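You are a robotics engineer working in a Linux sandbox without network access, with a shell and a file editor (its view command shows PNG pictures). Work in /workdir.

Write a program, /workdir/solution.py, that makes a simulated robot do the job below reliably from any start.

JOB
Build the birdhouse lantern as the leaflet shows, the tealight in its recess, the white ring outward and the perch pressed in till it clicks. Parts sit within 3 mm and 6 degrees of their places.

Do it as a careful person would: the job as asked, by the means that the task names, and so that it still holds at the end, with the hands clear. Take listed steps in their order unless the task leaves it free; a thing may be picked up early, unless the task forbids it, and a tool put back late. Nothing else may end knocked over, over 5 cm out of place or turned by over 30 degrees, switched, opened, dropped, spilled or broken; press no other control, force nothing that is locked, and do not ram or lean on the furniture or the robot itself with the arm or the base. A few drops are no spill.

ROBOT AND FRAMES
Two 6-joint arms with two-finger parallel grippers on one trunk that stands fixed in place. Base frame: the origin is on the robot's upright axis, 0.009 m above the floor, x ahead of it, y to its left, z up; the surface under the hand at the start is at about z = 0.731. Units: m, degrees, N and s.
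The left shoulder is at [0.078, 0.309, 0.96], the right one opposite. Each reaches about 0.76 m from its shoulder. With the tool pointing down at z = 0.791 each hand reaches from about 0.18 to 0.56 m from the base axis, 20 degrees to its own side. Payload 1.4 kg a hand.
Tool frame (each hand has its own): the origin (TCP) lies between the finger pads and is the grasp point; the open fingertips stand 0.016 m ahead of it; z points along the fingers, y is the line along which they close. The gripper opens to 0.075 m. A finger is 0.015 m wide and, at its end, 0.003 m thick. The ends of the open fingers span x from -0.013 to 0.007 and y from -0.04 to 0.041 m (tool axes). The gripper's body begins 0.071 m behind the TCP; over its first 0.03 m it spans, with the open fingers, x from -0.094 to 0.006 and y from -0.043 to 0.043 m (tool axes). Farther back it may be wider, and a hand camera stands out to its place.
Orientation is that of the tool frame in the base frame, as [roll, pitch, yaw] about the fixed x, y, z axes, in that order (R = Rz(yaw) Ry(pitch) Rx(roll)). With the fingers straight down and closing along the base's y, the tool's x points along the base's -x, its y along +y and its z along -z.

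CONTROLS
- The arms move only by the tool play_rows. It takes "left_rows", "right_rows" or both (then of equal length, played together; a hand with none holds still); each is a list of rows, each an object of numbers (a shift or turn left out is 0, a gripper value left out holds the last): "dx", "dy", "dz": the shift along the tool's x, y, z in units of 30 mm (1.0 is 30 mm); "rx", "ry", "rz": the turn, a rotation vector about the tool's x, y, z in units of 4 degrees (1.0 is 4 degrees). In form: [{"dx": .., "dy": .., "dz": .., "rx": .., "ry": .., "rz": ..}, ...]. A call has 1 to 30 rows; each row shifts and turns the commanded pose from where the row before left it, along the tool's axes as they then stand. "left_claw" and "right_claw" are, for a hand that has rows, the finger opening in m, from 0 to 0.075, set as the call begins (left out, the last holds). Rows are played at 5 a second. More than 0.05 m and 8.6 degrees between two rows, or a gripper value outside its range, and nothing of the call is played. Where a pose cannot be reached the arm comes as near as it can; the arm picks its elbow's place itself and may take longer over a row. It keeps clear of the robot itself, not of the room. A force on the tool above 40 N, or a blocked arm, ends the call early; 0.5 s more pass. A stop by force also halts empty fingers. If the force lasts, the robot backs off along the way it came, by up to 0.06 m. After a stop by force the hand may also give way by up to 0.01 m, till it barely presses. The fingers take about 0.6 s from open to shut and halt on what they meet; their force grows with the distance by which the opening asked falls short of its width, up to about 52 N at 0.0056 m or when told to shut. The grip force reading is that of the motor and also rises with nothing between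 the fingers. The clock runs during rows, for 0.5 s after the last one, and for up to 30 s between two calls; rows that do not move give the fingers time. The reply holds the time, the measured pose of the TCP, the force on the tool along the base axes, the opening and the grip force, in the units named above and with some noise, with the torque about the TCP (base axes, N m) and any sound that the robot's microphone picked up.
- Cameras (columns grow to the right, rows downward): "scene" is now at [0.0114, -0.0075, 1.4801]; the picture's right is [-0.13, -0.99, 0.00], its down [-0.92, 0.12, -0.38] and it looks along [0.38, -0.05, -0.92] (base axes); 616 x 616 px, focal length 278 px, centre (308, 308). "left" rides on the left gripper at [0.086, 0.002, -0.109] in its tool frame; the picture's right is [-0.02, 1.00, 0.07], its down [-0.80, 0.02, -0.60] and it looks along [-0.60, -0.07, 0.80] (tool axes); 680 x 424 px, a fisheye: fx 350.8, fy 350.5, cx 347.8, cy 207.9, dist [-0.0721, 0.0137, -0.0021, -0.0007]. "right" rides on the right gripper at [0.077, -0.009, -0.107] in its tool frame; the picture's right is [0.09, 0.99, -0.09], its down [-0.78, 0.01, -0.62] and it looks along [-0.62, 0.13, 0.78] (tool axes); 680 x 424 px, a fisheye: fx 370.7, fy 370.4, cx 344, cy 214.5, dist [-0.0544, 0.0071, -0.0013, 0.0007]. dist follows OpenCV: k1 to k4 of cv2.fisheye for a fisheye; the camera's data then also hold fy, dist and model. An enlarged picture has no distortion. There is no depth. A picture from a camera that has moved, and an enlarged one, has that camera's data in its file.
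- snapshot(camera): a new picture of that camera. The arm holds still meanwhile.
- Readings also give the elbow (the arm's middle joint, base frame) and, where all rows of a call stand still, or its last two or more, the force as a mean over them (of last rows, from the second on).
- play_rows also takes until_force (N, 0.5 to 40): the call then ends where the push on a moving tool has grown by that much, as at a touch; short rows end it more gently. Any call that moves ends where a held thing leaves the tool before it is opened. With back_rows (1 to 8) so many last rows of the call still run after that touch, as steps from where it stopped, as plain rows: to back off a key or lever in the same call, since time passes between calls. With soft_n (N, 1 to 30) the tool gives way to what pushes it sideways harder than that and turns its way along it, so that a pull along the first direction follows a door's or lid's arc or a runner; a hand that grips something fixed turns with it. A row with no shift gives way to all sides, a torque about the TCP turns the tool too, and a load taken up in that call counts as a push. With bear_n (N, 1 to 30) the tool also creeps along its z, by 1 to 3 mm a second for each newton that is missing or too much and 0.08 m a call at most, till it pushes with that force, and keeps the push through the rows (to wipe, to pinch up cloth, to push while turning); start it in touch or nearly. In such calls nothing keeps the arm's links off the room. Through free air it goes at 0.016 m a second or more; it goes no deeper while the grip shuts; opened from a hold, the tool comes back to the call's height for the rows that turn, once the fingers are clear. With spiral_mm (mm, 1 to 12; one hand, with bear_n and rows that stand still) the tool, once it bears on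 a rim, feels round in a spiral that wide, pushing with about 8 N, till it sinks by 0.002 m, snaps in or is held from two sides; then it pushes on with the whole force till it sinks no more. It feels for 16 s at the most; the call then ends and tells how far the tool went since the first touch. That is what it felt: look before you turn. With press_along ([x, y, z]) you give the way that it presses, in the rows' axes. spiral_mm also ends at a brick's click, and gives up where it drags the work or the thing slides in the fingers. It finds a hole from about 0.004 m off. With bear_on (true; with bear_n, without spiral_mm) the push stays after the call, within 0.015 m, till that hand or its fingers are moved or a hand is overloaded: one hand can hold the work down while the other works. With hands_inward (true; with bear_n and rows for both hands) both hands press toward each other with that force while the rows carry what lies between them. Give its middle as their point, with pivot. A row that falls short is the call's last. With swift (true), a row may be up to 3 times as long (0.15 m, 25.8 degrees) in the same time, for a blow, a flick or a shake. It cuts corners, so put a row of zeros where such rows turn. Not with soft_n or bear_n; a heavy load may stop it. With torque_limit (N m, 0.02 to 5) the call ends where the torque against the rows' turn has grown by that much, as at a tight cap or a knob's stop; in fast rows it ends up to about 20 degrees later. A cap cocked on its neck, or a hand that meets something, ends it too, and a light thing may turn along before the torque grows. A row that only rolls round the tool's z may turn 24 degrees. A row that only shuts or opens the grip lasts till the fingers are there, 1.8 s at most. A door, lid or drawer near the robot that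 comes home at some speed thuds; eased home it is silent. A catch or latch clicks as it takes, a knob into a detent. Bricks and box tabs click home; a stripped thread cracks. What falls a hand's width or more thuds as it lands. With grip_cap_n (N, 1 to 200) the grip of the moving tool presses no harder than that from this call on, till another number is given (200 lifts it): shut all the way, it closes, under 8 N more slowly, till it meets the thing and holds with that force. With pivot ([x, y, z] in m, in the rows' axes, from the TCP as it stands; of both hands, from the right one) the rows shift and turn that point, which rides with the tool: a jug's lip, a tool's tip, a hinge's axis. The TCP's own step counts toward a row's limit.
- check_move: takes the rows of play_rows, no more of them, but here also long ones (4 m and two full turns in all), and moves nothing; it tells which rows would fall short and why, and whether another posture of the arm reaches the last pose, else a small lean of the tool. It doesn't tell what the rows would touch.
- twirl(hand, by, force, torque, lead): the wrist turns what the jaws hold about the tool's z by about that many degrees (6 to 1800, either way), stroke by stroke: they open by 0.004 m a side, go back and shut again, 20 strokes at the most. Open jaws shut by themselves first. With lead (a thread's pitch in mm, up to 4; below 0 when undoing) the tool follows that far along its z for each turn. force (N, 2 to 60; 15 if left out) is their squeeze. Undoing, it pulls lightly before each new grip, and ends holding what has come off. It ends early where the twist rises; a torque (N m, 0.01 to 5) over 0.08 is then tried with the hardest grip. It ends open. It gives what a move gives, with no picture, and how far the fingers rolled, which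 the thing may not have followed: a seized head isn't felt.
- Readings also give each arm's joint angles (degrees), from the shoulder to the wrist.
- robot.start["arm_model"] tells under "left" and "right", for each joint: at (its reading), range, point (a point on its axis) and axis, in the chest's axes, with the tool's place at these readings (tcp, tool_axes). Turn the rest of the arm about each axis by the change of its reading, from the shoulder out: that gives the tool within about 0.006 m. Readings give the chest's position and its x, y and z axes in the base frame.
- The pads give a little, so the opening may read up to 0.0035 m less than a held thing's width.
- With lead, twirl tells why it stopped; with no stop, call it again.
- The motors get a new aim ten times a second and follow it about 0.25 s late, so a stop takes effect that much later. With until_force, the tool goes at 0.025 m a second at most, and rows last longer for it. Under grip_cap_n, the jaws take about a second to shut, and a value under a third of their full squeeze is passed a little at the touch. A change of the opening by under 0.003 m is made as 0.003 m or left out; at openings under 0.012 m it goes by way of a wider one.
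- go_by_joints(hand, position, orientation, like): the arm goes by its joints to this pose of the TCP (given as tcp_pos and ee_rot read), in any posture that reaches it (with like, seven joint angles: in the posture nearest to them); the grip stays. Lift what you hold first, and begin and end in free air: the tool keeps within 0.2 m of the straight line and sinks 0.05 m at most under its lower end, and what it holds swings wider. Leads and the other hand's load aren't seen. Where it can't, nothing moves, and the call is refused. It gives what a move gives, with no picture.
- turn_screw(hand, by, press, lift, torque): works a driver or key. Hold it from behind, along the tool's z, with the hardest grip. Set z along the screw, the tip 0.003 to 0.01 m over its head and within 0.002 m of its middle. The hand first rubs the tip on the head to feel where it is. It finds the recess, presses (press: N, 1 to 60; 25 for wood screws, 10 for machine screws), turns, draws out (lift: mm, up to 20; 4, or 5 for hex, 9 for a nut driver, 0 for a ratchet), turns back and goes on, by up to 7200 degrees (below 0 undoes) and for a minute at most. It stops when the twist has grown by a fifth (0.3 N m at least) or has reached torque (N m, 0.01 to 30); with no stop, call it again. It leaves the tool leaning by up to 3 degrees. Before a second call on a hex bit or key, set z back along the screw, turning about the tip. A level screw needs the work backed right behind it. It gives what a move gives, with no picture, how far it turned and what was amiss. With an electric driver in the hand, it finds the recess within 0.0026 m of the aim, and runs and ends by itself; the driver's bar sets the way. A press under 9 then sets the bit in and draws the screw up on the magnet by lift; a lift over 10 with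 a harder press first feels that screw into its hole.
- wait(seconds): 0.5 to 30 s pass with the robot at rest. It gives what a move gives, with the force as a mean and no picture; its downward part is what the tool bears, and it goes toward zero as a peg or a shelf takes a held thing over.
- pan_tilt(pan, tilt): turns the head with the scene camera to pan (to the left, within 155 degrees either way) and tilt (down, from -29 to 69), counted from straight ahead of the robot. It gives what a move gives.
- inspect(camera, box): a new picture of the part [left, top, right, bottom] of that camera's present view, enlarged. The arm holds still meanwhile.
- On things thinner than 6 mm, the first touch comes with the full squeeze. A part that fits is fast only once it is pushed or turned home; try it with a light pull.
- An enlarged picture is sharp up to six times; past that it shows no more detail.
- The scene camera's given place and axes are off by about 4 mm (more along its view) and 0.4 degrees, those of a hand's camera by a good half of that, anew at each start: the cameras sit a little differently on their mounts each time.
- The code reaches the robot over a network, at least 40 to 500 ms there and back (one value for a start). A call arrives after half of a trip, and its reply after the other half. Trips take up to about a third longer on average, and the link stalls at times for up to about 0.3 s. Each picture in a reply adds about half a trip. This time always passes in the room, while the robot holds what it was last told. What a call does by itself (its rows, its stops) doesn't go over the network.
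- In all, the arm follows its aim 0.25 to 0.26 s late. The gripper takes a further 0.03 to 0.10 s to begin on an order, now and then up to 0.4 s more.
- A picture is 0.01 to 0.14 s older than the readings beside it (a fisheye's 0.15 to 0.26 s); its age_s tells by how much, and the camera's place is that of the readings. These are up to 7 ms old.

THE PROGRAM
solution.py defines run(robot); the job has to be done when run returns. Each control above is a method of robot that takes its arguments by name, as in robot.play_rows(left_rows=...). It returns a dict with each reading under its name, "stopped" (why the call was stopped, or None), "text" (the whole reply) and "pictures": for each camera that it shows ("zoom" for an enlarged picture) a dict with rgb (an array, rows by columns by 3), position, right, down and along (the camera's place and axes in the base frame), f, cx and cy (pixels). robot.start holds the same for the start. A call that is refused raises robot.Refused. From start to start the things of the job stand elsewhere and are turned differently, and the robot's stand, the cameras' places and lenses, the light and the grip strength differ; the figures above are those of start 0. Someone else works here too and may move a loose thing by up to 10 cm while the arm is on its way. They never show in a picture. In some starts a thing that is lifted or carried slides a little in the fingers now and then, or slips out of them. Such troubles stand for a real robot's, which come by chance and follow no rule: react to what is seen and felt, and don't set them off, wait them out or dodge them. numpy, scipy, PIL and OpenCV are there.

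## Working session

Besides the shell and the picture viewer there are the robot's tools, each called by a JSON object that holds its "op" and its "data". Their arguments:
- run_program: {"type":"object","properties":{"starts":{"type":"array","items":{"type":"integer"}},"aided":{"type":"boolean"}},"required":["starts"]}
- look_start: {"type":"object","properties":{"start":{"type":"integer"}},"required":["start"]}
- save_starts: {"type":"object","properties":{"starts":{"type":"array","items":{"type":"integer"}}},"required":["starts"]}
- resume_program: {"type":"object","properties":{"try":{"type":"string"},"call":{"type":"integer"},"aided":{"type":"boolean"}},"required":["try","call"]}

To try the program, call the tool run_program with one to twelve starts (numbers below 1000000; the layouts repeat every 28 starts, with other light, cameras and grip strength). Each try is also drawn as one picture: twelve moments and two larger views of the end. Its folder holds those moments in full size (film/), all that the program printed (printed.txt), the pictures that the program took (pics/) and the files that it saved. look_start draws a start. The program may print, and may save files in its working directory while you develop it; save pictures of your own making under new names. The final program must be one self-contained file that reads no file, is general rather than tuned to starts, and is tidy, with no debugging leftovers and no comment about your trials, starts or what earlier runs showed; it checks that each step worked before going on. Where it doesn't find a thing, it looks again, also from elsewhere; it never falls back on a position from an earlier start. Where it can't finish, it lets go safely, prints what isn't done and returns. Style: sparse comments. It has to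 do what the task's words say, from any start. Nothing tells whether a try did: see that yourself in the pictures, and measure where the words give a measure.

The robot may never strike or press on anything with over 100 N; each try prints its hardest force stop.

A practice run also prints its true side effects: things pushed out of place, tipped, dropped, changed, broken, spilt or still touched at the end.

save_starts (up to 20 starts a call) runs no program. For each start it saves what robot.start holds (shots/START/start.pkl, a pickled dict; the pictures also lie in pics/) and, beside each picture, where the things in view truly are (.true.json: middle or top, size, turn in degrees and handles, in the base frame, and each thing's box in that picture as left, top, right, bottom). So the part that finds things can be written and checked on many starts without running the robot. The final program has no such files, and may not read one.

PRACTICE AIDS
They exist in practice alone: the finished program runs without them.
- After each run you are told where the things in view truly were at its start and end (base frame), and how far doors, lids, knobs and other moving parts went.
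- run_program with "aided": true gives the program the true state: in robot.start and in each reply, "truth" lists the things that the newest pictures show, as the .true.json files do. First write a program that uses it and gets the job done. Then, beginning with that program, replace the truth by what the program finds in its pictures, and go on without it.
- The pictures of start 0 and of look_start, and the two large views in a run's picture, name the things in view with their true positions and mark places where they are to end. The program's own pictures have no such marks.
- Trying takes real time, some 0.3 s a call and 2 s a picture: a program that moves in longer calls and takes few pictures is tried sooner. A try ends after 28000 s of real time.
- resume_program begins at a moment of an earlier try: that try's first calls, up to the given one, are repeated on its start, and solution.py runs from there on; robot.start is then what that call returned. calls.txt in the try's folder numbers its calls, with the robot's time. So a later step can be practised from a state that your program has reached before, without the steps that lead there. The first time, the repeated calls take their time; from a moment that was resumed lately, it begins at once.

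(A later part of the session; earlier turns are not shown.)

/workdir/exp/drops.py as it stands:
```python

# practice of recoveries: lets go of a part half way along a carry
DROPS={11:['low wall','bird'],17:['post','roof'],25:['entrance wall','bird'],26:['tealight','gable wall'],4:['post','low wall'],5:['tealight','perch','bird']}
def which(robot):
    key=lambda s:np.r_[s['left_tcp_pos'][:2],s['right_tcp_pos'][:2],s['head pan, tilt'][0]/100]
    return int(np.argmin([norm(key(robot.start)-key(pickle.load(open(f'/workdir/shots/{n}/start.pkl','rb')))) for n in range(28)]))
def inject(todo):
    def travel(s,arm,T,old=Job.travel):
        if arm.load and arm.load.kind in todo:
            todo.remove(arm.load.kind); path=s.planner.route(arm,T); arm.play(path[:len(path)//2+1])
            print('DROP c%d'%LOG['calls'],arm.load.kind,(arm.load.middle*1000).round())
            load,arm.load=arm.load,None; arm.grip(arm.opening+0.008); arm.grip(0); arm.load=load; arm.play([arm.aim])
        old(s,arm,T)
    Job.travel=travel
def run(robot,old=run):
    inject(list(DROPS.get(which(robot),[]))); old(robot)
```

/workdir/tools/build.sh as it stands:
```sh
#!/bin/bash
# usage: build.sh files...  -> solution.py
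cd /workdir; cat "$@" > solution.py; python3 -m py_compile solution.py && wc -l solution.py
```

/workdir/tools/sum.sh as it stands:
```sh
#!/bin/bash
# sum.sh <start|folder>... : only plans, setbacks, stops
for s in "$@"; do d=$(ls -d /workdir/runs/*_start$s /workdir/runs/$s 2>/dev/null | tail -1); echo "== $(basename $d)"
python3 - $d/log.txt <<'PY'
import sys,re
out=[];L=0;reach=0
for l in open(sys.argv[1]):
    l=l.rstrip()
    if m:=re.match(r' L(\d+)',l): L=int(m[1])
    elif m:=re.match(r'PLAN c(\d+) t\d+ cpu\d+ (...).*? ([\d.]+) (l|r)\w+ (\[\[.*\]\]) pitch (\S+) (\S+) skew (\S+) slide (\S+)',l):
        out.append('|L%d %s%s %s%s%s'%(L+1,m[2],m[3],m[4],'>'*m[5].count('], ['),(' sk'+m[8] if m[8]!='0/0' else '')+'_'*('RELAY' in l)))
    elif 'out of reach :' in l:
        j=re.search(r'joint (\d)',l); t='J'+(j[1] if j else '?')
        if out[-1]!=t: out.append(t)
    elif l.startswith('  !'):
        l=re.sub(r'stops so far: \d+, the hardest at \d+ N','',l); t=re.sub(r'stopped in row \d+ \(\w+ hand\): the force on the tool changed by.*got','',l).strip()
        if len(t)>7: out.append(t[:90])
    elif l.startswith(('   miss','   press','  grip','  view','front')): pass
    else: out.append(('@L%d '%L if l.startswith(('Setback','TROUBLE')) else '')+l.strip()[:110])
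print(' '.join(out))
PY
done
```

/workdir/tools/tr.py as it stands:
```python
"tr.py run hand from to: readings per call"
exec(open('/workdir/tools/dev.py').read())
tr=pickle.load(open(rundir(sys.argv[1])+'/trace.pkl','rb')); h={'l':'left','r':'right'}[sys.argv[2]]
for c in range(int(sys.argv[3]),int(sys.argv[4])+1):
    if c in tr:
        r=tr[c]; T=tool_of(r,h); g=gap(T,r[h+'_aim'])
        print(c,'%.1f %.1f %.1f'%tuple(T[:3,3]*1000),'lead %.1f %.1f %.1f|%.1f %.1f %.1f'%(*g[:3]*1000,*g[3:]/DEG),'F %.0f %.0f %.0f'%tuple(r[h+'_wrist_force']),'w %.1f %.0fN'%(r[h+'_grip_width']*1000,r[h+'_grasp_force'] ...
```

```bash
cd /workdir && cat tmp/fake.py | head -70; cat tools/brief.sh; (timeout 500 python3 tmp/fake.py 15 18 > tmp/o1 2>&1 & timeout 500 python3 tmp/fake.py 6 11 > tmp/o2 2>&1; wait; cat tmp/o1 tmp/o2 | bash tools/brief.sh)
```

```text
"kinematic stand-in: fake.py [starts] [from=kind]"
exec(open('/workdir/tools/dev.py').read())
OUT=[]; W={'w':0}
class Fake:
    Refused=ZeroDivisionError
    def __init__(s,n):
        s.start=pickle.load(open(f'/workdir/shots/{n}/start.pkl','rb')); s.T={h:tool_of(s.start,h) for h in HANDS}; s.o={h:.075 for h in HANDS}; s.t=0
    def play_rows(s,**k):
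        r={'stopped':None,'text':'heard: snap'}
        for h in HANDS:
            for row in k.get(h+'_rows',()):
                v=np.array(list(row.values())); assert norm(v[:3])*.03<=.05 and norm(v[3:])*4<=8.6,v
                s.T[h]=s.T[h]@pose(v[:3]*.03,turn(v[3:]*4*DEG)); s.t+=.2
                if joint_room(h,s.T[h])<-2*DEG and OUT[-1:]!=['LIMIT']: OUT.append('LIMIT')
            if h+'_claw' in k: s.o[h]=k[h+'_claw'] or (W['w'] or (s.o[h] if W['job'].site.arms[HANDS.index(h)].load else 0))
            r|={h+'_tcp_pos':s.T[h][:3,3],h+'_ee_rot':Rotation.from_matrix(s.T[h][:3,:3]).as_euler('xyz',degrees=True),h+'_grip_width':s.o[h],h+'_wrist_force':[0,0,0],h+'_wrist_torque':[0,0,0]}
        return r
def make_job(s):
    job=W['job']=Job(Fake(s)); P,sc,z0=truth_parts(s); site=job.site; site.parts=list(P.values()); site.scale=sc; site.level=z0; job.floor=P['floor']
    for k,p in P.items():
        if p.kind=='post': p.ride(P['post rack'])
        if p.kind in WALLS: p.ride(P['wall rack'])
    f=f'/workdir/tmp/leaf{s}.pkl'
    if not os.path.exists(f): pickle.dump([(l.seat,l.scale) for l in find_leaflets(site.head,z0)],open(f,'wb'))
    site.leaflets=[Part('leaflet',*a) for a in pickle.load(open(f,'rb'))]
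    if os.path.exists(f:=f'/workdir/tmp/clut{s}.pkl'): site.clutter=[object.__new__(Clutter)]; site.clutter[0].__dict__=pickle.load(open(f,'rb'))|{'parent':None}
    site.first_places={p:p.at(p.T) for p in site.parts if not p.parent}
    return job
def text(p):
    G=p.grasps.T[p.holds]; pit=lambda T:round(np.degrees(np.arctan2(-T[2,0],-T[2,2])))
    return '%s:%s%s%.1f(%d,%d%s%s)'%(p.part.kind[:2],p.arm.hand[0],'>'*len(p.meetings)+'_'*(not p.seat.parent),p.cost,pit(p.part.T@G[0]),pit(p.seat.T@G[-1]),(' sk%d/%d'%tuple(np.round(p.skew/DEG)) if p.skew.any() else '')+' EDGE'*int(p.part.kind in WALLS and p.grasps.widths[p.holds].max()>.01),' sl%d'%(p.slide*1000) if p.slide else '')
Site.look=lambda s,parts,*a,**k:{p:1.0 for p in parts}
def pre(s,arm,part,grasps,k,*a): W['w']=grasps.widths[k]
wrap_method(Job,'clasp',pre,lambda *a:W.update(w=0))
wrap_method(Job,'fetch',lambda s,p:OUT.append(text(p) if p.cost>1.5 or 'all' in sys.argv else p.part.kind[0]))
Site.recheck=lambda *a:None
wrap_method(Job,'drag',lambda s,arm,root,T,shift,f:OUT.append('DRAG(%s %d %d dip%.0f tilt%.0f head%.0f at %s)'%(root.kind[:3],*(shift[:2]*1000),np.arcsin(-T[2,2])/DEG,np.arcsin(T[2,1])/DEG,np.arctan2(T[1,2],T[0,2])/DEG,((apply(T,Z*FINGERTIP)-root.middle)*1000).round())))
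wrap_method(Job,'shove',lambda s,p:OUT.append('SHOVE(%s by %s %s%.1f: %.0f %.0f %.0f)'%(p.seat.kind[:4],p.part.kind[:3],p.arm.hand[0],p.cost,*((g:=gap(s.site.first_places[p.part.chain[-1]].T,p.seat.T))[:2]*1000),g[5]/DEG)))
SAFE=[]
wrap_method(Planner,'safety',None,lambda s,r,*a:SAFE.append(r))
wrap_method(Planner,'route',lambda *a:SAFE.clear(),lambda s,r,c,arm,T:max(SAFE)<0 and OUT.append('tight%s%.0f'%(arm.hand[0],max(SAFE)*1000)))
_print=print
def print(*a,**k):
    if not str(a[0]).startswith('   press'): _print(*a,**k)
def teleport(job,kind):
    if kind=='entrance wall' and not job.front: job.front=min((1,-1),key=job.rehearse)
    part=([p for p in job.loose(kind) if isinstance(p.parent,Arm)] or job.loose(kind))[0]; seat=job.free_seats(kind)[0][0]
    part.parent,part.seat,part.home=seat.parent,seat.seat,seat.seat
    for a in job.site.arms: a.load=None
def reset(job):
    for a in job.site.arms:
        a.aim=job.site.robot.T[a.hand]=tool_at(a.hand, np.array([82 * SIDE[a.hand], -20, 18, -20, 0, 0]) * DEG); a.note(job.site.robot.play_rows())
if __name__=='__main__':
  only=[a for a in sys.argv[1:] if not a.isdigit() and a!='all']
  for s in [int(a) for a in sys.argv[1:] if a.isdigit()] or range(28):
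    job=make_job(s); OUT.clear(); t=time.time(); reset(job); job.order[3:5] = sorted(ORDER[3:5], key=lambda kind: -max(job.planner.strain(*job.site.all_of(kind)), 16))
    while job.undone() and len(OUT)<40:
        kind=job.undone()[0]
        if only and kind[:3] not in only: teleport(job,kind); continue
        try: job.step(kind)
        except Trouble as e:
            OUT.append('<<%s>>'%str(e).upper()); teleport(job,kind); reset(job); job.planner.flops.clear()
    print(s,*OUT,*['ASTRAY' for r in job.site.parts if 'rack' in r.kind and job.planner.astray(r)],'%.0fs'%(time.time()-t),flush=True)
sed -E 's/ [tplegrb]( [tplegrb])* / /g; s/ sl[12]\)/)/g; s/ [a-z]{2}:[lr]>*[12]\.[0-9]\([^)]*\)//g'
15 SHOVE(wall by ent r5.4: -78 45 -10) ga:l>10.8(50,40 sk-10/6) SHOVE(wall by ent r4.1: 0 -20 -10) en:r3.4(60,60) pe:l4.1(40,40) 200s
18 SHOVE(wall by gab r8.9: -78 45 -45) lo:l>7.4(50,40 sl20) SHOVE(wall by gab r3.2: 0 0 -21) ga:r3.5(60,60 sk5/0) pe:r4.4(40,40) tightl-3 201s
6 SHOVE(post by pos l2.4: -17 10 9) po:l3.8(50,50) po:l5.0(50,50 sk5/0) po:r7.2(70,70 sk5/0) lo:r>5.3(-40,40 sl10) pe:r_4.5(0,0) bi:l>6.4(30,80) 51s
11 DRAG(tea -75 -129 dip36 tilt-35 head6 at [11. 12.  8.]) te:r3.8(40,40 sl3) po:l>>9.6(40,50) SHOVE(floo by low r0.0: -80 0 -22) pe:l_8.2(-20,-20) pe:l3.4(40,40) 198s
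```

```bash
cd /workdir && grep -n "FINGER_OUTLINE\|narrowest\|clashing" src/*.py | cut -c1-120 && tools/build.sh src/*.py exp/hook.py exp/drops.py && python3 -c "import ast;ast.parse(open('solution.py').read())" && wc -l solution.py && df -h /workdir | tail -1
```

```text
src/c_kit.py:20:FINGER_OUTLINE = [(6.2, 22.35, -48), (6.2, 7.6, -12.8), (6.2, 2.7, 14.5), (5.15, 1.2, 16), (4.3, 0.3, 16
src/c_kit.py:41:    splay, outline = turn(np.array([2.9, 0, -0.25]) * side * DEG), np.array(FINGER_OUTLINE) * (1, side, 
src/i_job.py:140:        clashing = held and self.planner.gaps(arm, goal()[None], opening, [arm.other])[0].min() < 0.001
src/i_job.py:141:        if clashing or not in_reach or skew[1] and not alike(planned, goal(), 0.006):
src/i_job.py:149:        narrowest = 0.003 if part.kind == "bird" else max(grasps.widths[k] - 0.0045, 0.001)
src/i_job.py:150:        if not narrowest < arm.opening < grasps.widths[k] + 0.004 + 0.03 * abs(yaw):
2905 solution.py
2905 solution.py
/dev/vda        252G   22G   61G  27% /
```

{"op": "run_program", "data": {"starts": [375,381,389,390,368,369,323]}}

```text
start 375: the program ran to its end; ended at 1397 s after 831 calls; force stops 0; side effects: none; picture: runs/068_start375/film.png
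truly, at the start (base frame, m): birdhouse floor middle [0.522, -0.152, 0.74], turned -120.0 degrees; corner post middle [0.567, 0.176, 0.781], turned 163.0 degrees; corner post middle [0.627, 0.154, 0.781], turned 76.0 degrees; corner post middle [0.547, 0.122, 0.781], turned -22.0 degrees; corner post middle [0.607, 0.1, 0.781], turned 160.0 degrees; entrance wall middle [0.581, -0.353, 0.797], turned -120.0 degrees; low wall middle [0.527, -0.322, 0.776], turned 60.0 degrees; low wall middle [0.474, -0.416, 0.776], turned 60.0 degrees; gable wall middle [0.527, -0.447, 0.797], turned -120.0 degrees; roof middle [0.395, 0.042, 0.768], turned -89.0 degrees; wooden bird middle [0.687, -0.15, 0.756], turned -157.0 degrees; battery tealight middle [0.729, 0.08, 0.75], turned 162.0 degrees; perch middle [0.326, -0.185, 0.739], turned -88.0 degrees; bead cup middle [0.44, 0.466, 0.743], turned -124.0 degrees; warp roller middle [0.437, 0.338, 0.749], turned -3.0 degrees; thumb nut middle [0.553, 0.566, 0.74], turned -149.0 degrees
truly, at the end (base frame, m): birdhouse floor middle [0.456, -0.163, 0.74], turned -118.0 degrees; corner post middle [0.514, -0.139, 0.781], turned -31.0 degrees; corner post middle [0.443, -0.101, 0.781], turned 65.0 degrees; corner post middle [0.469, -0.225, 0.781], turned -115.0 degrees; corner post middle [0.397, -0.186, 0.781], turned 149.0 degrees; entrance wall middle [0.42, -0.144, 0.807], turned -118.0 degrees; low wall middle [0.433, -0.206, 0.786], turned -28.0 degrees; gable wall middle [0.491, -0.182, 0.807], turned -118.0 degrees; roof middle [0.456, -0.163, 0.852], turned -118.0 degrees; wooden bird middle [0.458, -0.159, 0.901], turned -119.0 degrees; battery tealight middle [0.457, -0.162, 0.761], turned 35.0 degrees; perch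 middle [0.404, -0.136, 0.786], turned -118.0 degrees; napkin holder middle [0.308, -0.6, 0.745], turned -102.0 degrees

start 381: the program ran to its end; ended at 734 s after 580 calls; force stops 0; side effects: none; picture: runs/068_start381/film.png
truly, at the start (base frame, m): birdhouse floor middle [0.374, -0.148, 0.741], turned -178.0 degrees; corner post middle [0.329, 0.142, 0.783], turned 68.0 degrees; corner post middle [0.39, 0.118, 0.783], turned -107.0 degrees; corner post middle [0.307, 0.087, 0.783], turned 165.0 degrees; corner post middle [0.368, 0.062, 0.783], turned 61.0 degrees; entrance wall middle [0.464, -0.442, 0.8], turned -110.0 degrees; low wall middle [0.442, -0.315, 0.778], turned 70.0 degrees; low wall middle [0.404, -0.42, 0.778], turned 70.0 degrees; gable wall middle [0.502, -0.337, 0.8], turned -110.0 degrees; roof middle [0.54, 0.065, 0.771], turned -68.0 degrees; wooden bird middle [0.215, -0.395, 0.757], turned 22.0 degrees; battery tealight middle [0.695, 0.127, 0.752], turned 35.0 degrees; perch middle [0.329, -0.332, 0.74], turned -71.0 degrees; post rack middle [0.33, 0.056, 0.741], turned -112.0 degrees; napkin holder middle [0.228, -0.613, 0.747], turned -99.0 degrees; wall rack middle [0.455, -0.379, 0.743], turned -110.0 degrees
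truly, at the end (base frame, m): birdhouse floor middle [0.374, -0.148, 0.741], turned -178.0 degrees; corner post middle [0.423, -0.105, 0.783], turned 2.0 degrees; corner post middle [0.425, -0.188, 0.783], turned -88.0 degrees; corner post middle [0.323, -0.107, 0.783], turned 91.0 degrees; corner post middle [0.326, -0.191, 0.783], turned -178.0 degrees; entrance wall middle [0.376, -0.19, 0.811], turned 2.0 degrees; low wall middle [0.324, -0.149, 0.789], turned 92.0 degrees; low wall middle [0.425, -0.146, 0.789], turned -88.0 degrees; gable wall middle [0.373, -0.107, 0.811], turned -178.0 degrees; roof middle [0.375, -0.148, 0.857], turned -178.0 degrees; wooden bird middle [0.37, -0.149, 0.907], turned 1.0 degrees; battery tealight middle [0.374, -0.147, 0.763], turned 31.0 degrees; perch middle [0.376, -0.208, 0.789], turned 2.0 degrees; napkin holder middle [0.228, -0.613, 0.747], turned -99.0 degrees; bead cup middle [0.414, 0.498, 0.744], turned -105.0 degrees

start 389: the program ran to its end; ended at 1671 s after 1336 calls; force stops 0; side effects: none; picture: runs/068_start389/film.png
truly, at the start (base frame, m): birdhouse floor middle [0.501, -0.07, 0.744], turned -130.0 degrees; corner post middle [0.53, 0.083, 0.79], turned 111.0 degrees; corner post middle [0.498, 0.147, 0.79], turned 123.0 degrees; corner post middle [0.588, 0.113, 0.79], turned -153.0 degrees; corner post middle [0.556, 0.177, 0.79], turned 118.0 degrees; entrance wall middle [0.485, -0.259, 0.808], turned -119.0 degrees; low wall middle [0.425, -0.226, 0.784], turned -118.0 degrees; low wall middle [0.366, -0.331, 0.784], turned 61.0 degrees; gable wall middle [0.427, -0.365, 0.808], turned -119.0 degrees; roof middle [0.709, 0.014, 0.776], turned 69.0 degrees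; wooden bird middle [0.444, 0.037, 0.761], turned 52.0 degrees; battery tealight middle [0.524, -0.415, 0.755], turned 178.0 degrees; perch middle [0.306, -0.012, 0.743], turned -121.0 degrees; bead handle middle [0.236, -0.532, 0.752], turned -30.0 degrees; bead handle middle [0.344, -0.468, 0.752], turned -3.0 degrees; napkin holder middle [0.127, -0.396, 0.748], turned -132.0 degrees
truly, at the end (base frame, m): birdhouse floor middle [0.458, -0.02, 0.744], turned -128.0 degrees; corner post middle [0.455, 0.051, 0.79], turned 52.0 degrees; corner post middle [0.389, -0.034, 0.79], turned 142.0 degrees; corner post middle [0.461, -0.09, 0.79], turned -127.0 degrees; corner post middle [0.527, -0.004, 0.79], turned -38.0 degrees; entrance wall middle [0.494, -0.046, 0.819], turned 52.0 degrees; low wall middle [0.49, 0.023, 0.796], turned 142.0 degrees; low wall middle [0.424, -0.062, 0.796], turned 142.0 degrees; gable wall middle [0.423, 0.008, 0.819], turned -128.0 degrees; roof middle [0.709, 0.014, 0.776], turned 69.0 degrees; wooden bird middle [0.403, 0.051, 0.742], turned 103.0 degrees; battery tealight middle [0.459, -0.02, 0.767], turned -135.0 degrees; perch middle [0.31, -0.327, 0.743], turned 0.0 degrees; wall rack middle [0.428, -0.296, 0.745], turned -119.0 degrees; bead handle middle [0.344, -0.468, 0.752], turned -3.0 degrees; napkin holder middle [0.127, -0.396, 0.748], turned -132.0 degrees

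start 390: the program ran to its end; ended at 386 s after 83 calls; force stops 0; side effects: none; picture: runs/068_start390/film.png
truly, at the start (base frame, m): birdhouse floor middle [0.341, -0.016, 0.755], turned 88.0 degrees; corner post middle [0.496, 0.281, 0.796], turned 109.0 degrees; corner post middle [0.557, 0.302, 0.796], turned -161.0 degrees; corner post middle [0.515, 0.225, 0.796], turned -166.0 degrees; corner post middle [0.577, 0.246, 0.796], turned -161.0 degrees; entrance wall middle [0.575, -0.2, 0.813], turned -100.0 degrees; low wall middle [0.513, -0.189, 0.791], turned 80.0 degrees; low wall middle [0.494, -0.298, 0.791], turned 80.0 degrees; gable wall middle [0.556, -0.309, 0.813], turned -100.0 degrees; roof middle [0.387, 0.192, 0.784], turned -83.0 degrees; wooden bird middle [0.526, 0.024, 0.771], turned 6.0 degrees; battery tealight middle [0.779, 0.181, 0.765], turned 104.0 degrees; perch middle [0.484, -0.019, 0.754], turned -125.0 degrees; warp roller middle [0.365, 0.462, 0.763], turned -20.0 degrees; bead cup middle [0.378, 0.621, 0.758], turned -51.0 degrees; warp roller middle [0.447, 0.45, 0.763], turned -11.0 degrees
truly, at the end (base frame, m): birdhouse floor middle [0.296, -0.056, 0.755], turned 84.0 degrees; corner post middle [0.496, 0.281, 0.796], turned 109.0 degrees; corner post middle [0.557, 0.302, 0.796], turned -161.0 degrees; corner post middle [0.515, 0.225, 0.796], turned -166.0 degrees; corner post middle [0.577, 0.246, 0.796], turned -161.0 degrees; entrance wall middle [0.575, -0.2, 0.813], turned -100.0 degrees; low wall middle [0.513, -0.189, 0.791], turned 80.0 degrees; low wall middle [0.494, -0.298, 0.791], turned 80.0 degrees; gable wall middle [0.556, -0.309, 0.813], turned -100.0 degrees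; roof middle [0.387, 0.192, 0.784], turned -83.0 degrees; wooden bird middle [0.526, 0.024, 0.771], turned 6.0 degrees; battery tealight middle [0.779, 0.181, 0.765], turned 104.0 degrees; perch middle [0.484, -0.019, 0.754], turned -125.0 degrees; napkin holder middle [0.352, -0.495, 0.76], turned -96.0 degrees; warp roller middle [0.365, 0.462, 0.763], turned -20.0 degrees; bead cup middle [0.378, 0.621, 0.758], turned -51.0 degrees

start 368: the program ran to its end; ended at 958 s after 738 calls; force stops 0; side effects: none; picture: runs/068_start368/film.png
truly, at the start (base frame, m): birdhouse floor middle [0.352, -0.044, 0.748], turned -166.0 degrees; corner post middle [0.455, 0.263, 0.787], turned 85.0 degrees; corner post middle [0.517, 0.258, 0.787], turned -87.0 degrees; corner post middle [0.451, 0.207, 0.787], turned 1.0 degrees; corner post middle [0.513, 0.202, 0.787], turned 172.0 degrees; entrance wall middle [0.553, -0.152, 0.803], turned -77.0 degrees; low wall middle [0.494, -0.165, 0.783], turned 103.0 degrees; low wall middle [0.517, -0.268, 0.783], turned 103.0 degrees; gable wall middle [0.576, -0.255, 0.803], turned -77.0 degrees; roof middle [0.299, 0.188, 0.776], turned -109.0 degrees; wooden bird middle [0.503, -0.007, 0.763], turned -128.0 degrees; battery tealight middle [0.284, -0.22, 0.758], turned 136.0 degrees; perch middle [0.429, -0.234, 0.747], turned -69.0 degrees; post rack middle [0.48, 0.185, 0.748], turned -95.0 degrees; warp roller middle [0.28, 0.373, 0.756], turned 14.0 degrees; spring comb middle [0.369, 0.376, 0.757], turned -11.0 degrees
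truly, at the end (base frame, m): birdhouse floor middle [0.352, -0.042, 0.748], turned -166.0 degrees; corner post middle [0.388, 0.008, 0.787], turned 16.0 degrees; corner post middle [0.408, -0.069, 0.787], turned -77.0 degrees; corner post middle [0.297, -0.015, 0.787], turned 102.0 degrees; entrance wall middle [0.362, -0.081, 0.814], turned 14.0 degrees; low wall middle [0.306, -0.053, 0.793], turned -76.0 degrees; low wall middle [0.398, -0.03, 0.793], turned -76.0 degrees; gable wall middle [0.343, -0.004, 0.814], turned 14.0 degrees; roof middle [0.352, -0.041, 0.857], turned -166.0 degrees; wooden bird middle [0.347, -0.042, 0.905], turned 15.0 degrees; battery tealight middle [0.353, -0.042, 0.768], turned 142.0 degrees; perch middle [0.366, -0.097, 0.793], turned 14.0 degrees; bead cup middle [0.144, 0.518, 0.751], turned -29.0 degrees; thumb nut middle [0.147, 0.642, 0.748], turned -130.0 degrees; warp roller middle [0.191, 0.381, 0.756], turned 25.0 degrees; warp roller middle [0.28, 0.373, 0.756], turned 14.0 degrees

start 369: the program ran to its end; ended at 957 s after 860 calls; force stops 0; side effects: none; picture: runs/068_start369/film.png
truly, at the start (base frame, m): birdhouse floor middle [0.367, -0.013, 0.754], turned 86.0 degrees; corner post middle [0.547, 0.338, 0.797], turned -96.0 degrees; corner post middle [0.615, 0.338, 0.797], turned -85.0 degrees; corner post middle [0.547, 0.277, 0.797], turned 90.0 degrees; corner post middle [0.615, 0.277, 0.797], turned -180.0 degrees; entrance wall middle [0.59, -0.033, 0.814], turned -86.0 degrees; low wall middle [0.524, -0.037, 0.792], turned 94.0 degrees; low wall middle [0.532, -0.152, 0.792], turned 94.0 degrees; gable wall middle [0.597, -0.147, 0.814], turned -86.0 degrees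; roof middle [0.396, 0.235, 0.784], turned 116.0 degrees; wooden bird middle [0.475, -0.254, 0.77], turned 73.0 degrees; battery tealight middle [0.497, 0.065, 0.764], turned 15.0 degrees; perch middle [0.42, -0.177, 0.753], turned -74.0 degrees; warp roller middle [0.301, 0.48, 0.761], turned 0.0 degrees; warp roller middle [0.388, 0.407, 0.761], turned -27.0 degrees; bead cup middle [0.274, 0.628, 0.756], turned -36.0 degrees
truly, at the end (base frame, m): birdhouse floor middle [0.366, -0.014, 0.754], turned 86.0 degrees; corner post middle [0.318, -0.061, 0.797], turned 176.0 degrees; corner post middle [0.406, -0.068, 0.797], turned -93.0 degrees; corner post middle [0.326, 0.041, 0.797], turned 86.0 degrees; entrance wall middle [0.41, -0.017, 0.825], turned 86.0 degrees; low wall middle [0.37, 0.038, 0.803], turned -4.0 degrees; low wall middle [0.362, -0.065, 0.803], turned -4.0 degrees; gable wall middle [0.32, -0.01, 0.825], turned -94.0 degrees; roof middle [0.365, -0.014, 0.873], turned 86.0 degrees; wooden bird middle [0.365, -0.018, 0.925], turned 86.0 degrees; battery tealight middle [0.365, -0.014, 0.776], turned 178.0 degrees; perch middle [0.428, -0.019, 0.803], turned 84.0 degrees; warp roller middle [0.301, 0.48, 0.761], turned 0.0 degrees; bead cup middle [0.274, 0.628, 0.756], turned -36.0 degrees; warp roller middle [0.388, 0.407, 0.761], turned -27.0 degrees

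start 323: the program ran to its end; ended at 998 s after 466 calls; force stops 0; side effects: bh side1 is still touched; picture: runs/068_start323/film.png
truly, at the start (base frame, m): birdhouse floor middle [0.501, -0.071, 0.752], turned -117.0 degrees; corner post middle [0.49, -0.222, 0.797], turned 46.0 degrees; corner post middle [0.534, -0.276, 0.797], turned -141.0 degrees; corner post middle [0.441, -0.263, 0.797], turned 39.0 degrees; corner post middle [0.485, -0.317, 0.797], turned 129.0 degrees; entrance wall middle [0.678, 0.018, 0.815], turned -121.0 degrees; low wall middle [0.681, 0.154, 0.792], turned 59.0 degrees; low wall middle [0.622, 0.051, 0.792], turned 59.0 degrees; gable wall middle [0.739, 0.119, 0.815], turned -121.0 degrees; roof middle [0.553, 0.17, 0.784], turned 60.0 degrees; wooden bird middle [0.324, -0.065, 0.77], turned -152.0 degrees; battery tealight middle [0.579, -0.169, 0.763], turned -142.0 degrees; perch middle [0.377, -0.203, 0.751], turned -118.0 degrees; bead handle middle [0.27, -0.578, 0.763], turned -25.0 degrees; bead handle middle [0.369, -0.513, 0.763], turned -27.0 degrees; napkin holder middle [0.156, -0.411, 0.758], turned -129.0 degrees
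truly, at the end (base frame, m): birdhouse floor middle [0.501, -0.071, 0.752], turned -117.0 degrees; corner post middle [0.437, -0.097, 0.797], turned 152.0 degrees; corner post middle [0.516, -0.138, 0.797], turned -118.0 degrees; corner post middle [0.565, -0.044, 0.797], turned -27.0 degrees; corner post middle [0.486, -0.003, 0.797], turned 61.0 degrees; entrance wall middle [0.557, 0.085, 0.814], turned -167.0 degrees; low wall middle [0.526, -0.024, 0.803], turned -27.0 degrees; low wall middle [0.089, 0.152, 0.075], turned 54.0 degrees; gable wall middle [0.674, 0.113, 0.814], turned -167.0 degrees; roof middle [0.451, -0.283, 0.801], turned 40.0 degrees; wooden bird middle [0.324, -0.065, 0.77], turned -152.0 degrees; battery tealight middle [0.5, -0.07, 0.775], turned -86.0 degrees; perch middle [0.37, -0.185, 0.751], turned -89.0 degrees; napkin holder middle [0.156, -0.411, 0.758], turned -129.0 degrees; bead handle middle [0.27, -0.578, 0.763], turned -25.0 degrees; bead handle middle [0.369, -0.513, 0.763], turned -27.0 degrees
```

```bash
cd /workdir && bash tools/sum.sh 323 389 390 375 381 368 369
```

```text
== 068_start323
|L1 tea0.4 r |L12 pos0.0 r DROP c88 post [ 480. -157.  934.] !c89 heard: thud @L14 Setback: the post slipped out of the fingers HUNT c100 post / 32 102 None [ 361. -246.  753.] lean 90  9s HUNT c100 perch / 24 96 None [ 370. -182.  750.] lean 0  1s |L15 pos0.0 r |L25 pos0.0 r |L33 pos0.2 r |L41 pos4.1 r> |L52 roo2.6 l SHOVE c307 wall rack ent r 2.5 (-78 45 -45) shoved (-72 42 -45) |L59 low0.2 l DROP c351 low wall [546.  98. 950.] !c353 heard: thud @L61 Setback: the low wall slipped out of the fingers HUNT c363 low wall / 43 90 None [669. 181. 779.] lean 93 askew 39s |L62 low1.6 l |L70 low4.5 l> @L70 Setback: the low wall is not where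 it was HUNT c423 low wall / 31 20 24 / 19 20 17 33 / 20 23 18 33 / 25 0 32 33 / 25 0 32 32 / 31 23 33 30 29 75 None [ |L71 low4.9 l> @L71 Setback: the low wall is not where it was HUNT c459 low wall / 31 19 10 25 / 20 23 0 18 33 / 19 24 0 19 33 / 24 1 26 31 32 / 23 1 26 30 32 / 32 24 0 33  |L72 low5.7 l> sk5/0 @L72 Setback: the low wall is not where it was @L72 TROUBLE the low wall is not where it was UNDONE ['low wall', 'gable wall', 'entrance wall', 'perch', 'roof', 'bird'] END calls 466 scale 1.054 level 0.7402
== 068_start389
|L1 tea0.2 r |L11 pos0.1 l @L13 Setback: the post does not sit in the hand as planned |L14 pos0.1 l |L29 pos0.1 l |L39 pos0.3 l |L50 pos7.8 l>> |L66 low0.2 r DROP c408 low wall [ 423. -174.  906.] !c409 heard: thud @L68 Setback: the low wall slipped out of the fingers HUNT c420 low wall / 17 95 None [ 283. -168.  734.] lean 90  1s |L69 low1.0 r |L79 low18.7 r> |L98 ent7.7 r>> |L114 gab0.1 r |L122 per2.9 r @L138 Setback: the perch did not click |L139 per4.3 r !c833 heard: thud stopped in row 15 (right hand): the held thing left the tool; the comman @L138 Setback: the perch slipped out of the fingers HUNT c845 perch / 6 49 56 12 30 13 / 0 85 None [612. -94. 740.] lean 0  49s |L139 per11.2 r_ @L141 Setback: the perch does not sit in the hand as planned |L142 per7.5 r_ |L144 per6.3 r @L172 Setback: the perch does not go in @L172 Setback: the left arm met something on its way !c1097 left hand out of reach, : row 2 (row 2: joint 4 at its end (1 is at the shoulder);  @L172 Setback: the left arm met something on its way HUNT c1106 bird / 18 92 None [407.  56. 739.] lean 90  2s |L173 per4.9 r @L198 Setback: the perch does not go in @L198 Setback: the left arm met something on its way @L198 TROUBLE the left arm met something on its way ASIDE c1326 perch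 UNDONE ['perch', 'roof', 'bird'] END calls 1336 scale 1.077 level 0.7315
== 068_start390
DRAG c17 tealight right [-64. -64.] 8N HUNT c40 tealight / 33 20 74 None [302. -57. 763.] lean 159 askew 13s dragged [-51.9 -38.4 37.5 | -35.0 156.3 -9.0] @L2 Setback: there is no way to take the tealight to its place HUNT c49 tealight / 33 18 76 None [301. -58. 763.] lean 159  1s @L2 Setback: there is no way to take the tealight to its place HUNT c80 tealight / 29 19 78 77 75 60 54 77 49 41 46 43 47 3 15 / 0 0 0 0 67 50 12 / 0 0 0 0 65 58 13 / 45 32  @L2 Setback: there is no way to take the tealight to its place @L2 TROUBLE there is no way to take the tealight to its place UNDONE ['tealight', 'post', 'low wall', 'entrance wall', 'gable wall', 'perch', 'roof', 'bird'] END calls 83 scale 0.984 level 0.7455
== 068_start375
DRAG c17 tealight left [ -75. -130.] 8N dragged [-63.6 -122.7 1.2 | 0.0 -0.0 -0.8] DRAG c44 tealight right [-90.   0.] 8N HUNT c69 tealight / 14 16 34 83 None [593. -45. 755.] lean 0  2s dragged [-71.6 2.4 -1.9 | -0.0 0.0 0.7] |L5 tea2.9 r |L13 pos0.1 l |L23 pos0.2 l |L35 pos0.6 r |L47 pos8.3 l>> |L63 low0.1 r |L71 low0.3 r SHOVE c500 floor low r 0.0 (-80 0 0) shoved (-69 -8 2) |L82 ent0.7 r |L95 gab0.1 r DRAG c665 perch right [ 45. -78.] 0N HUNT c685 perch / 5 13 91 None [ 352. -242.  744.] lean 0  2s dragged [13.9 -67.9 0.0 | 0.0 0.0 -59.2] |L107 per2.7 l !c737 heard: snap |L117 roo0.1 r ROOF off -0.7 |L126 bir2.1 r ROOF off -0.2 UNDONE [] END calls 831 scale 0.957 level 0.7365
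== 068_start381
DRAG c17 tealight left [-8. 29.] 8N dragged [-6.6 18.6 -3.4 | -0.0 -0.0 -4.0] |L3 tea3.7 l |L11 pos0.0 r |L21 pos0.0 r |L29 pos0.0 r |L37 pos0.1 r |L45 low0.1 r |L53 low0.2 r |L63 ent0.0 r |L71 gab0.0 r |L79 per4.6 r_ |L84 per1.5 r !c486 heard: snap |L93 roo0.3 l ROOF off -0.3 |L102 bir3.5 r ROOF off -0.4 UNDONE [] END calls 580 scale 0.994 level 0.7247
== 068_start368
|L1 tea0.1 r |L9 pos0.0 l |L17 pos0.0 l |L25 pos0.0 l |L49 pos0.0 l |L57 low0.1 r |L69 low0.2 r |L77 ent0.8 r sk0/3 |L87 gab0.7 r sk0/-3 |L97 per1.4 r !c623 heard: snap |L106 roo0.2 l ROOF off 0.8 |L115 bir6.3 r> ROOF off 0.7 UNDONE [] END calls 738 scale 0.937 level 0.7467
== 068_start369
|L1 tea0.2 l |L9 pos0.0 l |L17 pos0.0 l |L25 pos0.1 l |L37 pos0.1 l |L45 low0.2 r |L55 low0.3 r |L63 ent8.5 l>> sk0/3 |L79 gab3.8 r sk-10/-3 |L90 per6.3 r_ |L95 per3.3 r !c712 heard: snap |L124 roo0.2 l @L124 Setback: the roof is not where it was HUNT c732 roof / 23 84 None [356. 217. 774.] lean 0  2s |L125 roo1.9 l ROOF off -0.4 |L136 bir0.1 r ROOF off 1.0 UNDONE [] END calls 860 scale 1.024 level 0.7355
```

```bash
cd /workdir && cut -c1-220 runs/068_start390/log.txt | head -30; python3 tools/tr.py 068_start390 r 17 33; ls runs/068_start390 runs/068_start390/film; cat exp/hook.py | head -100 | cut -c1-260
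```

```text
DRAG c17 tealight right [-64. -64.] 8N
  grip c19 0.0 mm 41.8 N
 L1 c22 sr tea61 l[3.2 2.5 -1.9 | -0.0 -0.0 0.1] r[5.4 -0.3 -3.5 | -0.9 -0.6 0.1] tea[-2.0 1.5 5.4 | 0.0 -0.0 -0.2]
 L2 c26 r tea53 tea[-0.9 0.9 0.0 | 0.0 0.0 -0.1]
HUNT c40 tealight / 33 20 74 None [302. -57. 763.] lean 159 askew 13s
dragged [-51.9 -38.4 37.5 | -35.0 156.3 -9.0]
Setback: there is no way to take the tealight to its place
HUNT c49 tealight / 33 18 76 None [301. -58. 763.] lean 159  1s
Setback: there is no way to take the tealight to its place
HUNT c80 tealight / 29 19 78 77 75 60 54 77 49 41 46 43 47 3 15 / 0 0 0 0 67 50 12 / 0 0 0 0 65 58 13 / 45 32 44 41 62 51 51 44 42 / 47 48 46 44 68 53 54 41 / 51 43 54 55 71 66 45 46 44 / 52 41 71 73 70 66 42 42 43 / 0 0
Setback: there is no way to take the tealight to its place
TROUBLE there is no way to take the tealight to its place
UNDONE ['tealight', 'post', 'low wall', 'entrance wall', 'gable wall', 'perch', 'roof', 'bird']
END calls 83 scale 0.984 level 0.7455
18 92.3 -522.9 1037.9 lead -0.8 0.2 -0.2|0.0 0.0 0.2 F 0 -0 0 w 75.0 0N
19 92.6 -522.9 1037.9 lead -1.1 0.2 -0.2|0.0 0.0 -0.0 F -0 -0 -0 w 0.0 42N
20 358.9 -9.6 797.9 lead -267.4 -513.1 239.8|-6.2 -13.7 -94.3 F 0 0 1 w 0.0 42N
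23 355.2 -10.1 791.4 lead 5.4 -0.2 6.1|-0.4 -0.4 0.2 F 2 2 -1 w 0.0 42N
24 353.9 -9.4 790.6 lead 1.6 -0.0 1.1|-0.2 -0.2 -0.0 F 2 3 -0 w 0.0 42N
25 354.2 -8.1 791.8 lead 0.0 0.1 0.7|0.3 0.1 0.1 F 1 1 -2 w 0.0 42N
27 353.0 -7.1 789.2 lead 1.2 -0.2 4.9|-0.1 -0.2 0.0 F 1 3 1 w 0.0 42N
28 352.5 -7.1 786.9 lead 0.1 0.6 1.9|0.2 0.1 0.0 F 1 0 1 w 0.0 42N
29 350.2 -10.5 777.4 lead 2.1 3.7 8.7|0.8 -0.3 -0.1 F 1 1 1 w 0.0 42N
30 293.8 -64.5 775.9 lead 55.9 54.3 0.8|13.4 -13.4 -0.1 F 3 3 5 w 0.0 42N
31 292.9 -66.0 796.0 lead -2.8 -3.8 -19.6|-1.0 1.3 -0.2 F -1 -1 -1 w 0.0 42N
32 293.6 -65.6 796.5 lead 0.2 1.1 1.4|0.2 0.1 0.1 F -0 0 -2 w 0.0 42N
33 90.8 -526.0 1039.6 lead 203.0 461.5 -241.7|7.9 36.3 90.8 F 0 -1 1 w 0.0 42N
runs/068_start390:
calls.txt
end.pkl
film
film.png
job017.pkl
job031.pkl
job040.pkl
job049.pkl
job080.pkl
log.txt
look001.pkl
look002.pkl
pics
printed.txt
solution.py
trace.pkl

runs/068_start390/film:
00_0s.png
01_8s.png
02_35s.png
03_78s.png
04_93s.png
05_106s.png
06_128s.png
07_138s.png
08_205s.png
09_269s.png
10_342s.png
11_386s.png

# ================================================================ dev hooks
import pickle, time, traceback, copyreg
np.set_printoptions(precision=4, suppress=True, linewidth=200)
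def mm(g): return '[%.1f %.1f %.1f | %.1f %.1f %.1f]'%(*(g[:3]*1000),*(g[3:6]/DEG))
def freeze(o,memo):
    if isinstance(o,(Body,Errors,Site,Job,Planner,Clutter,Survey)):
        if id(o) in memo: return memo[id(o)][0]
        d={'__c':type(o).__name__}; memo[id(o)]=(d,o)
        for k,v in o.__dict__.items():
            if k in('robot','colours','shape','mishaps','traces','map') or k=='tiles' or k=='first_survey' and not memo.get('full'): continue
            d[k]=cv2.imencode('.jpg',v,[1,96,cv2.IMWRITE_JPEG_SAMPLING_FACTOR,cv2.IMWRITE_JPEG_SAMPLING_FACTOR_444] if o.dist is None and (o.f[0]>340 or o.size[0]!=616) else [1,10])[1] if k=='rgb' else freeze(v,memo)
        return d
    if isinstance(o,(list,tuple)): return type(o)(freeze(v,memo) for v in o)
    if isinstance(o,dict): return {'__d':freeze(list(o.items()),memo)}
    return o
def thaw(d,memo,robot=None):
    if isinstance(d,dict) and '__c' in d:
        if id(d) in memo: return memo[id(d)]
        o=memo[id(d)]=object.__new__(globals()[d['__c']])
        for k,v in d.items():
            if k!='__c': setattr(o,k,thaw(v,memo,robot))
        if isinstance(o,View): View.__init__(o,cv2.imdecode(o.rgb,1),o.seat,o.f,o.centre,o.dist,o.parent)
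        if isinstance(o,Part): o.__dict__={**Part(o.kind,o.seat).__dict__,**o.__dict__}
        if isinstance(o,(Arm,Site)): o.robot=robot
        if isinstance(o,Planner): o.__dict__.setdefault('goals',[]); o.snags=collections.Counter()
        if isinstance(o,Clutter): o.parent=None
        if isinstance(o,Site): o.__dict__.setdefault('clutter',[])
        if isinstance(o,Job): o.mishaps=(Trouble,); o.__dict__.setdefault('order',list(ORDER)); o.drags=collections.Counter(o.drags if isinstance(o.drags,dict) else {}); o.hunts=collections.Counter()
        return o
    if isinstance(d,(list,tuple)): return type(d)(thaw(v,memo,robot) for v in d)
    if isinstance(d,dict): return dict(thaw(d['__d'],memo,robot))
    return d
LOG={'n':0,'calls':0,'t0':time.time(),'job':None}
def wrap_method(cls,name,before=None,after=None):
    old=getattr(cls,name)
    def new(self,*a,**k):
        c=before(self,*a,**k) if before else None
        r=old(self,*a,**k)
        if after: after(self,r,c,*a,**k)
        return r
    setattr(cls,name,new)
def short(p): return p.kind[:3]+('R' if 'rack' in p.kind else '')+('*' if isinstance(p.parent,Arm) else '')
def hooks():
    import builtins; f=open('log.txt','w'); globals()['print']=lambda *a,**k: builtins.print(*a,**{**k,'file':f,'flush':True})
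    def sb(s,*a,**k):
        LOG['n']+=1; pickle.dump(freeze((LOG['job'],a),{}),open('look%03d.pkl'%LOG['n'],'wb')); return [x.T for x in s.arms],{p:p.seat for p in s.parts}
    def sa(s,r,c,views,parts,unsure,*a):
        print(' L%d c%d'%(LOG['n'],LOG['calls']),''.join(v.chain[-1].hand[0] if v.parent else 's' for v in views),' '.join('%s%.0f'%(short(p),q*100) for p,q in r.items()),
              *[x.hand[0]+mm(gap(T,x.T)) for x,T in zip(s.arms,c[0]) if norm(gap(T,x.T)[:3])>.0015],*[short(p)+mm(gap(c[1][p],p.seat)) for p in parts if p in c[1] and (p in unsure or norm(gap(c[1][p],p.seat)[:3])>.0012)])
    wrap_method(Site,'study',sb,sa)
    wrap_method(Site,'register',None,lambda s,r,c,v,*a:r or print('  view dropped',v.chain[-1].hand if v.parent else 'scene'))
    def pa(s,p,c,*a):
        G=p.grasps.T[p.holds]; pit=lambda T:round(np.degrees(np.arctan2(-T[2,0],-T[2,2])))
        print('PLAN c%d t%.0f cpu%.0f'%(LOG['calls'],time.time()-LOG['t0'],time.process_time()),p.part.kind,'%.1f'%p.cost,p.arm.hand,(p.grasps.contacts[p.holds]*1000).round().tolist(),'pitch',pit(p.part.T@G[0]),pit(p.seat.T@G[-1]),'skew','%d/%d'%tuple(np.round
    for name in ('step','review','press'): wrap_method(Job,name,lambda s,*a:pickle.dump(freeze((s,a),{'full':1}),open('job%03d.pkl'%LOG['calls'],'wb')))
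    wrap_method(Job,'fetch',lambda s,p:pa(s,p,0))
    wrap_method(Job,'drag',lambda s,arm,root,T,shift,f:(print('DRAG c%d'%LOG['calls'],root.kind,arm.hand,(shift*1000).round()[:2],'%dN'%f),root.T)[1],lambda s,r,c,arm,root,*a:print('dragged',mm(gap(c,root.T))))
    def ha(s,m,c,part,scene): print('HUNT c%d'%LOG['calls'],part.kind,*LOG.pop('sight',[]),*((m.parent and m.parent.kind,(m.middle*1000).round(),'lean %.0f'%(lean_of(m.T)/DEG),'askew'*m.askew) if m else ['NONE']),'%.0fs'%(time.process_time()-c))
    wrap_method(Job,'hunt',lambda *a:time.process_time(),ha)
    def sightings(s,part,old=Survey.sightings):
        LOG.setdefault('sight',[]).append('/')
        for b in old(s,part): LOG['sight'].append('%.0f'%(100*max([q for q,_ in b],default=0))); yield b
    Survey.sightings=sightings
    wrap_method(Job,'centre_roof',None,lambda s,*a:print('ROOF off %.1f'%((s.site.all_of('roof')[0].origin-s.floor.origin)@s.floor.T[:3,1]*1000)))
    wrap_method(Job,'lay_aside',lambda s,a:print('ASIDE c%d'%LOG['calls'],a.load.kind))
    xy=lambda g:'(%.0f %.0f %.0f)'%(*g[:2]*1000,g[5]/DEG)
    wrap_method(Job,'shove',lambda s,p:(print('SHOVE c%d'%LOG['calls'],p.seat.kind,p.part.kind[:3],p.arm.hand[0],'%.1f'%p.cost,xy(gap(s.site.first_places[p.part.chain[-1]].T,p.seat.T))),p.part.chain[-1])[1],lambda s,_,r,p:print('shoved',xy(gap(s.site.first_pla
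    def wa(s,r,c,arm,seat,*a,**k):
        part=arm.load; way=way_out(seat); F=np.column_stack([np.cross(Z, way), Z, way]) if part.kind == "perch" else seat.T[:3, :3]
        miss=r
        print('   miss',*(((miss-way*depth_of(seat))@F)*1000).round(1).tolist(),(gap(seat.T, part.T)[3:]@F/DEG).round(1).tolist(),(arm.force@F).round().astype(int).tolist())
    wrap_method(Job,'watch',None,wa)
    wrap_method(Arm,'grip',None,lambda s,r,c,o,*a:o==0 and print('  grip c%d %.1f mm %.1f N'%(LOG['calls'],s.opening*1000,r[s.hand+'_grasp_force'])))
    wrap_method(Job,'__init__',lambda s,*a:LOG.update(job=s))
class Spy:
    def __init__(self,robot): self.r=robot; self.start=robot.start; self.Refused=robot.Refused
    def __getattr__(self,n):
        def call(**k):
            r=getattr(self.r,n)(**k); LOG['calls']+=1
            if n=='play_rows': LOG.setdefault('trace',{})[LOG['calls']]={**{k:v for k,v in r.items() if k not in('pictures','text')},**{a.hand+'_aim':a.aim for a in LOG['job'].site.arms}}
            odd=[l for l in r['text'].split('\n') if not l.startswith(('time','left_','right_','chest','head','left joints','right joints','stops so far')) and l.strip()] if n=='play_rows' else []
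            if r['stopped'] or odd: print('  !c%d'%LOG['calls'],' '.join(odd).replace('approached as far as the arm can','')[:260])
            return r
        return call
def resumed(robot,path):
    o=thaw(pickle.load(open('/workdir/runs/'+path,'rb')),{},Spy(robot)); job=o[0] if isinstance(o,tuple) else o; LOG['job']=job
    for a in job.site.arms: a.note(robot.start)
    return job
def dump_end(job): pickle.dump(LOG.get('trace'),open('trace.pkl','wb')); pickle.dump(freeze(job,{'full':1}),open('end.pkl','wb')); print('END calls',LOG['calls'],'scale %.3f level %.4f'%(job.site.scale,job.site.level))
def oops():
    import sys; e=sys.exc_info()[1]; print('TROUBLE',e) if isinstance(e,Trouble) else print(traceback.format_exc()[-500:])
def run(robot):
    hooks(); job=Job(Spy(robot)); job.mishaps=(Trouble,); globals().update(MOST_SETBACKS=9,MOST_REPEATS=2)
    try: job.prepare(); job.build(); job.tidy()
    except Exception: oops()
    try: job.stand_down()
    except Exception: oops()
    print('UNDONE',job.undone()); dump_end(job)
```

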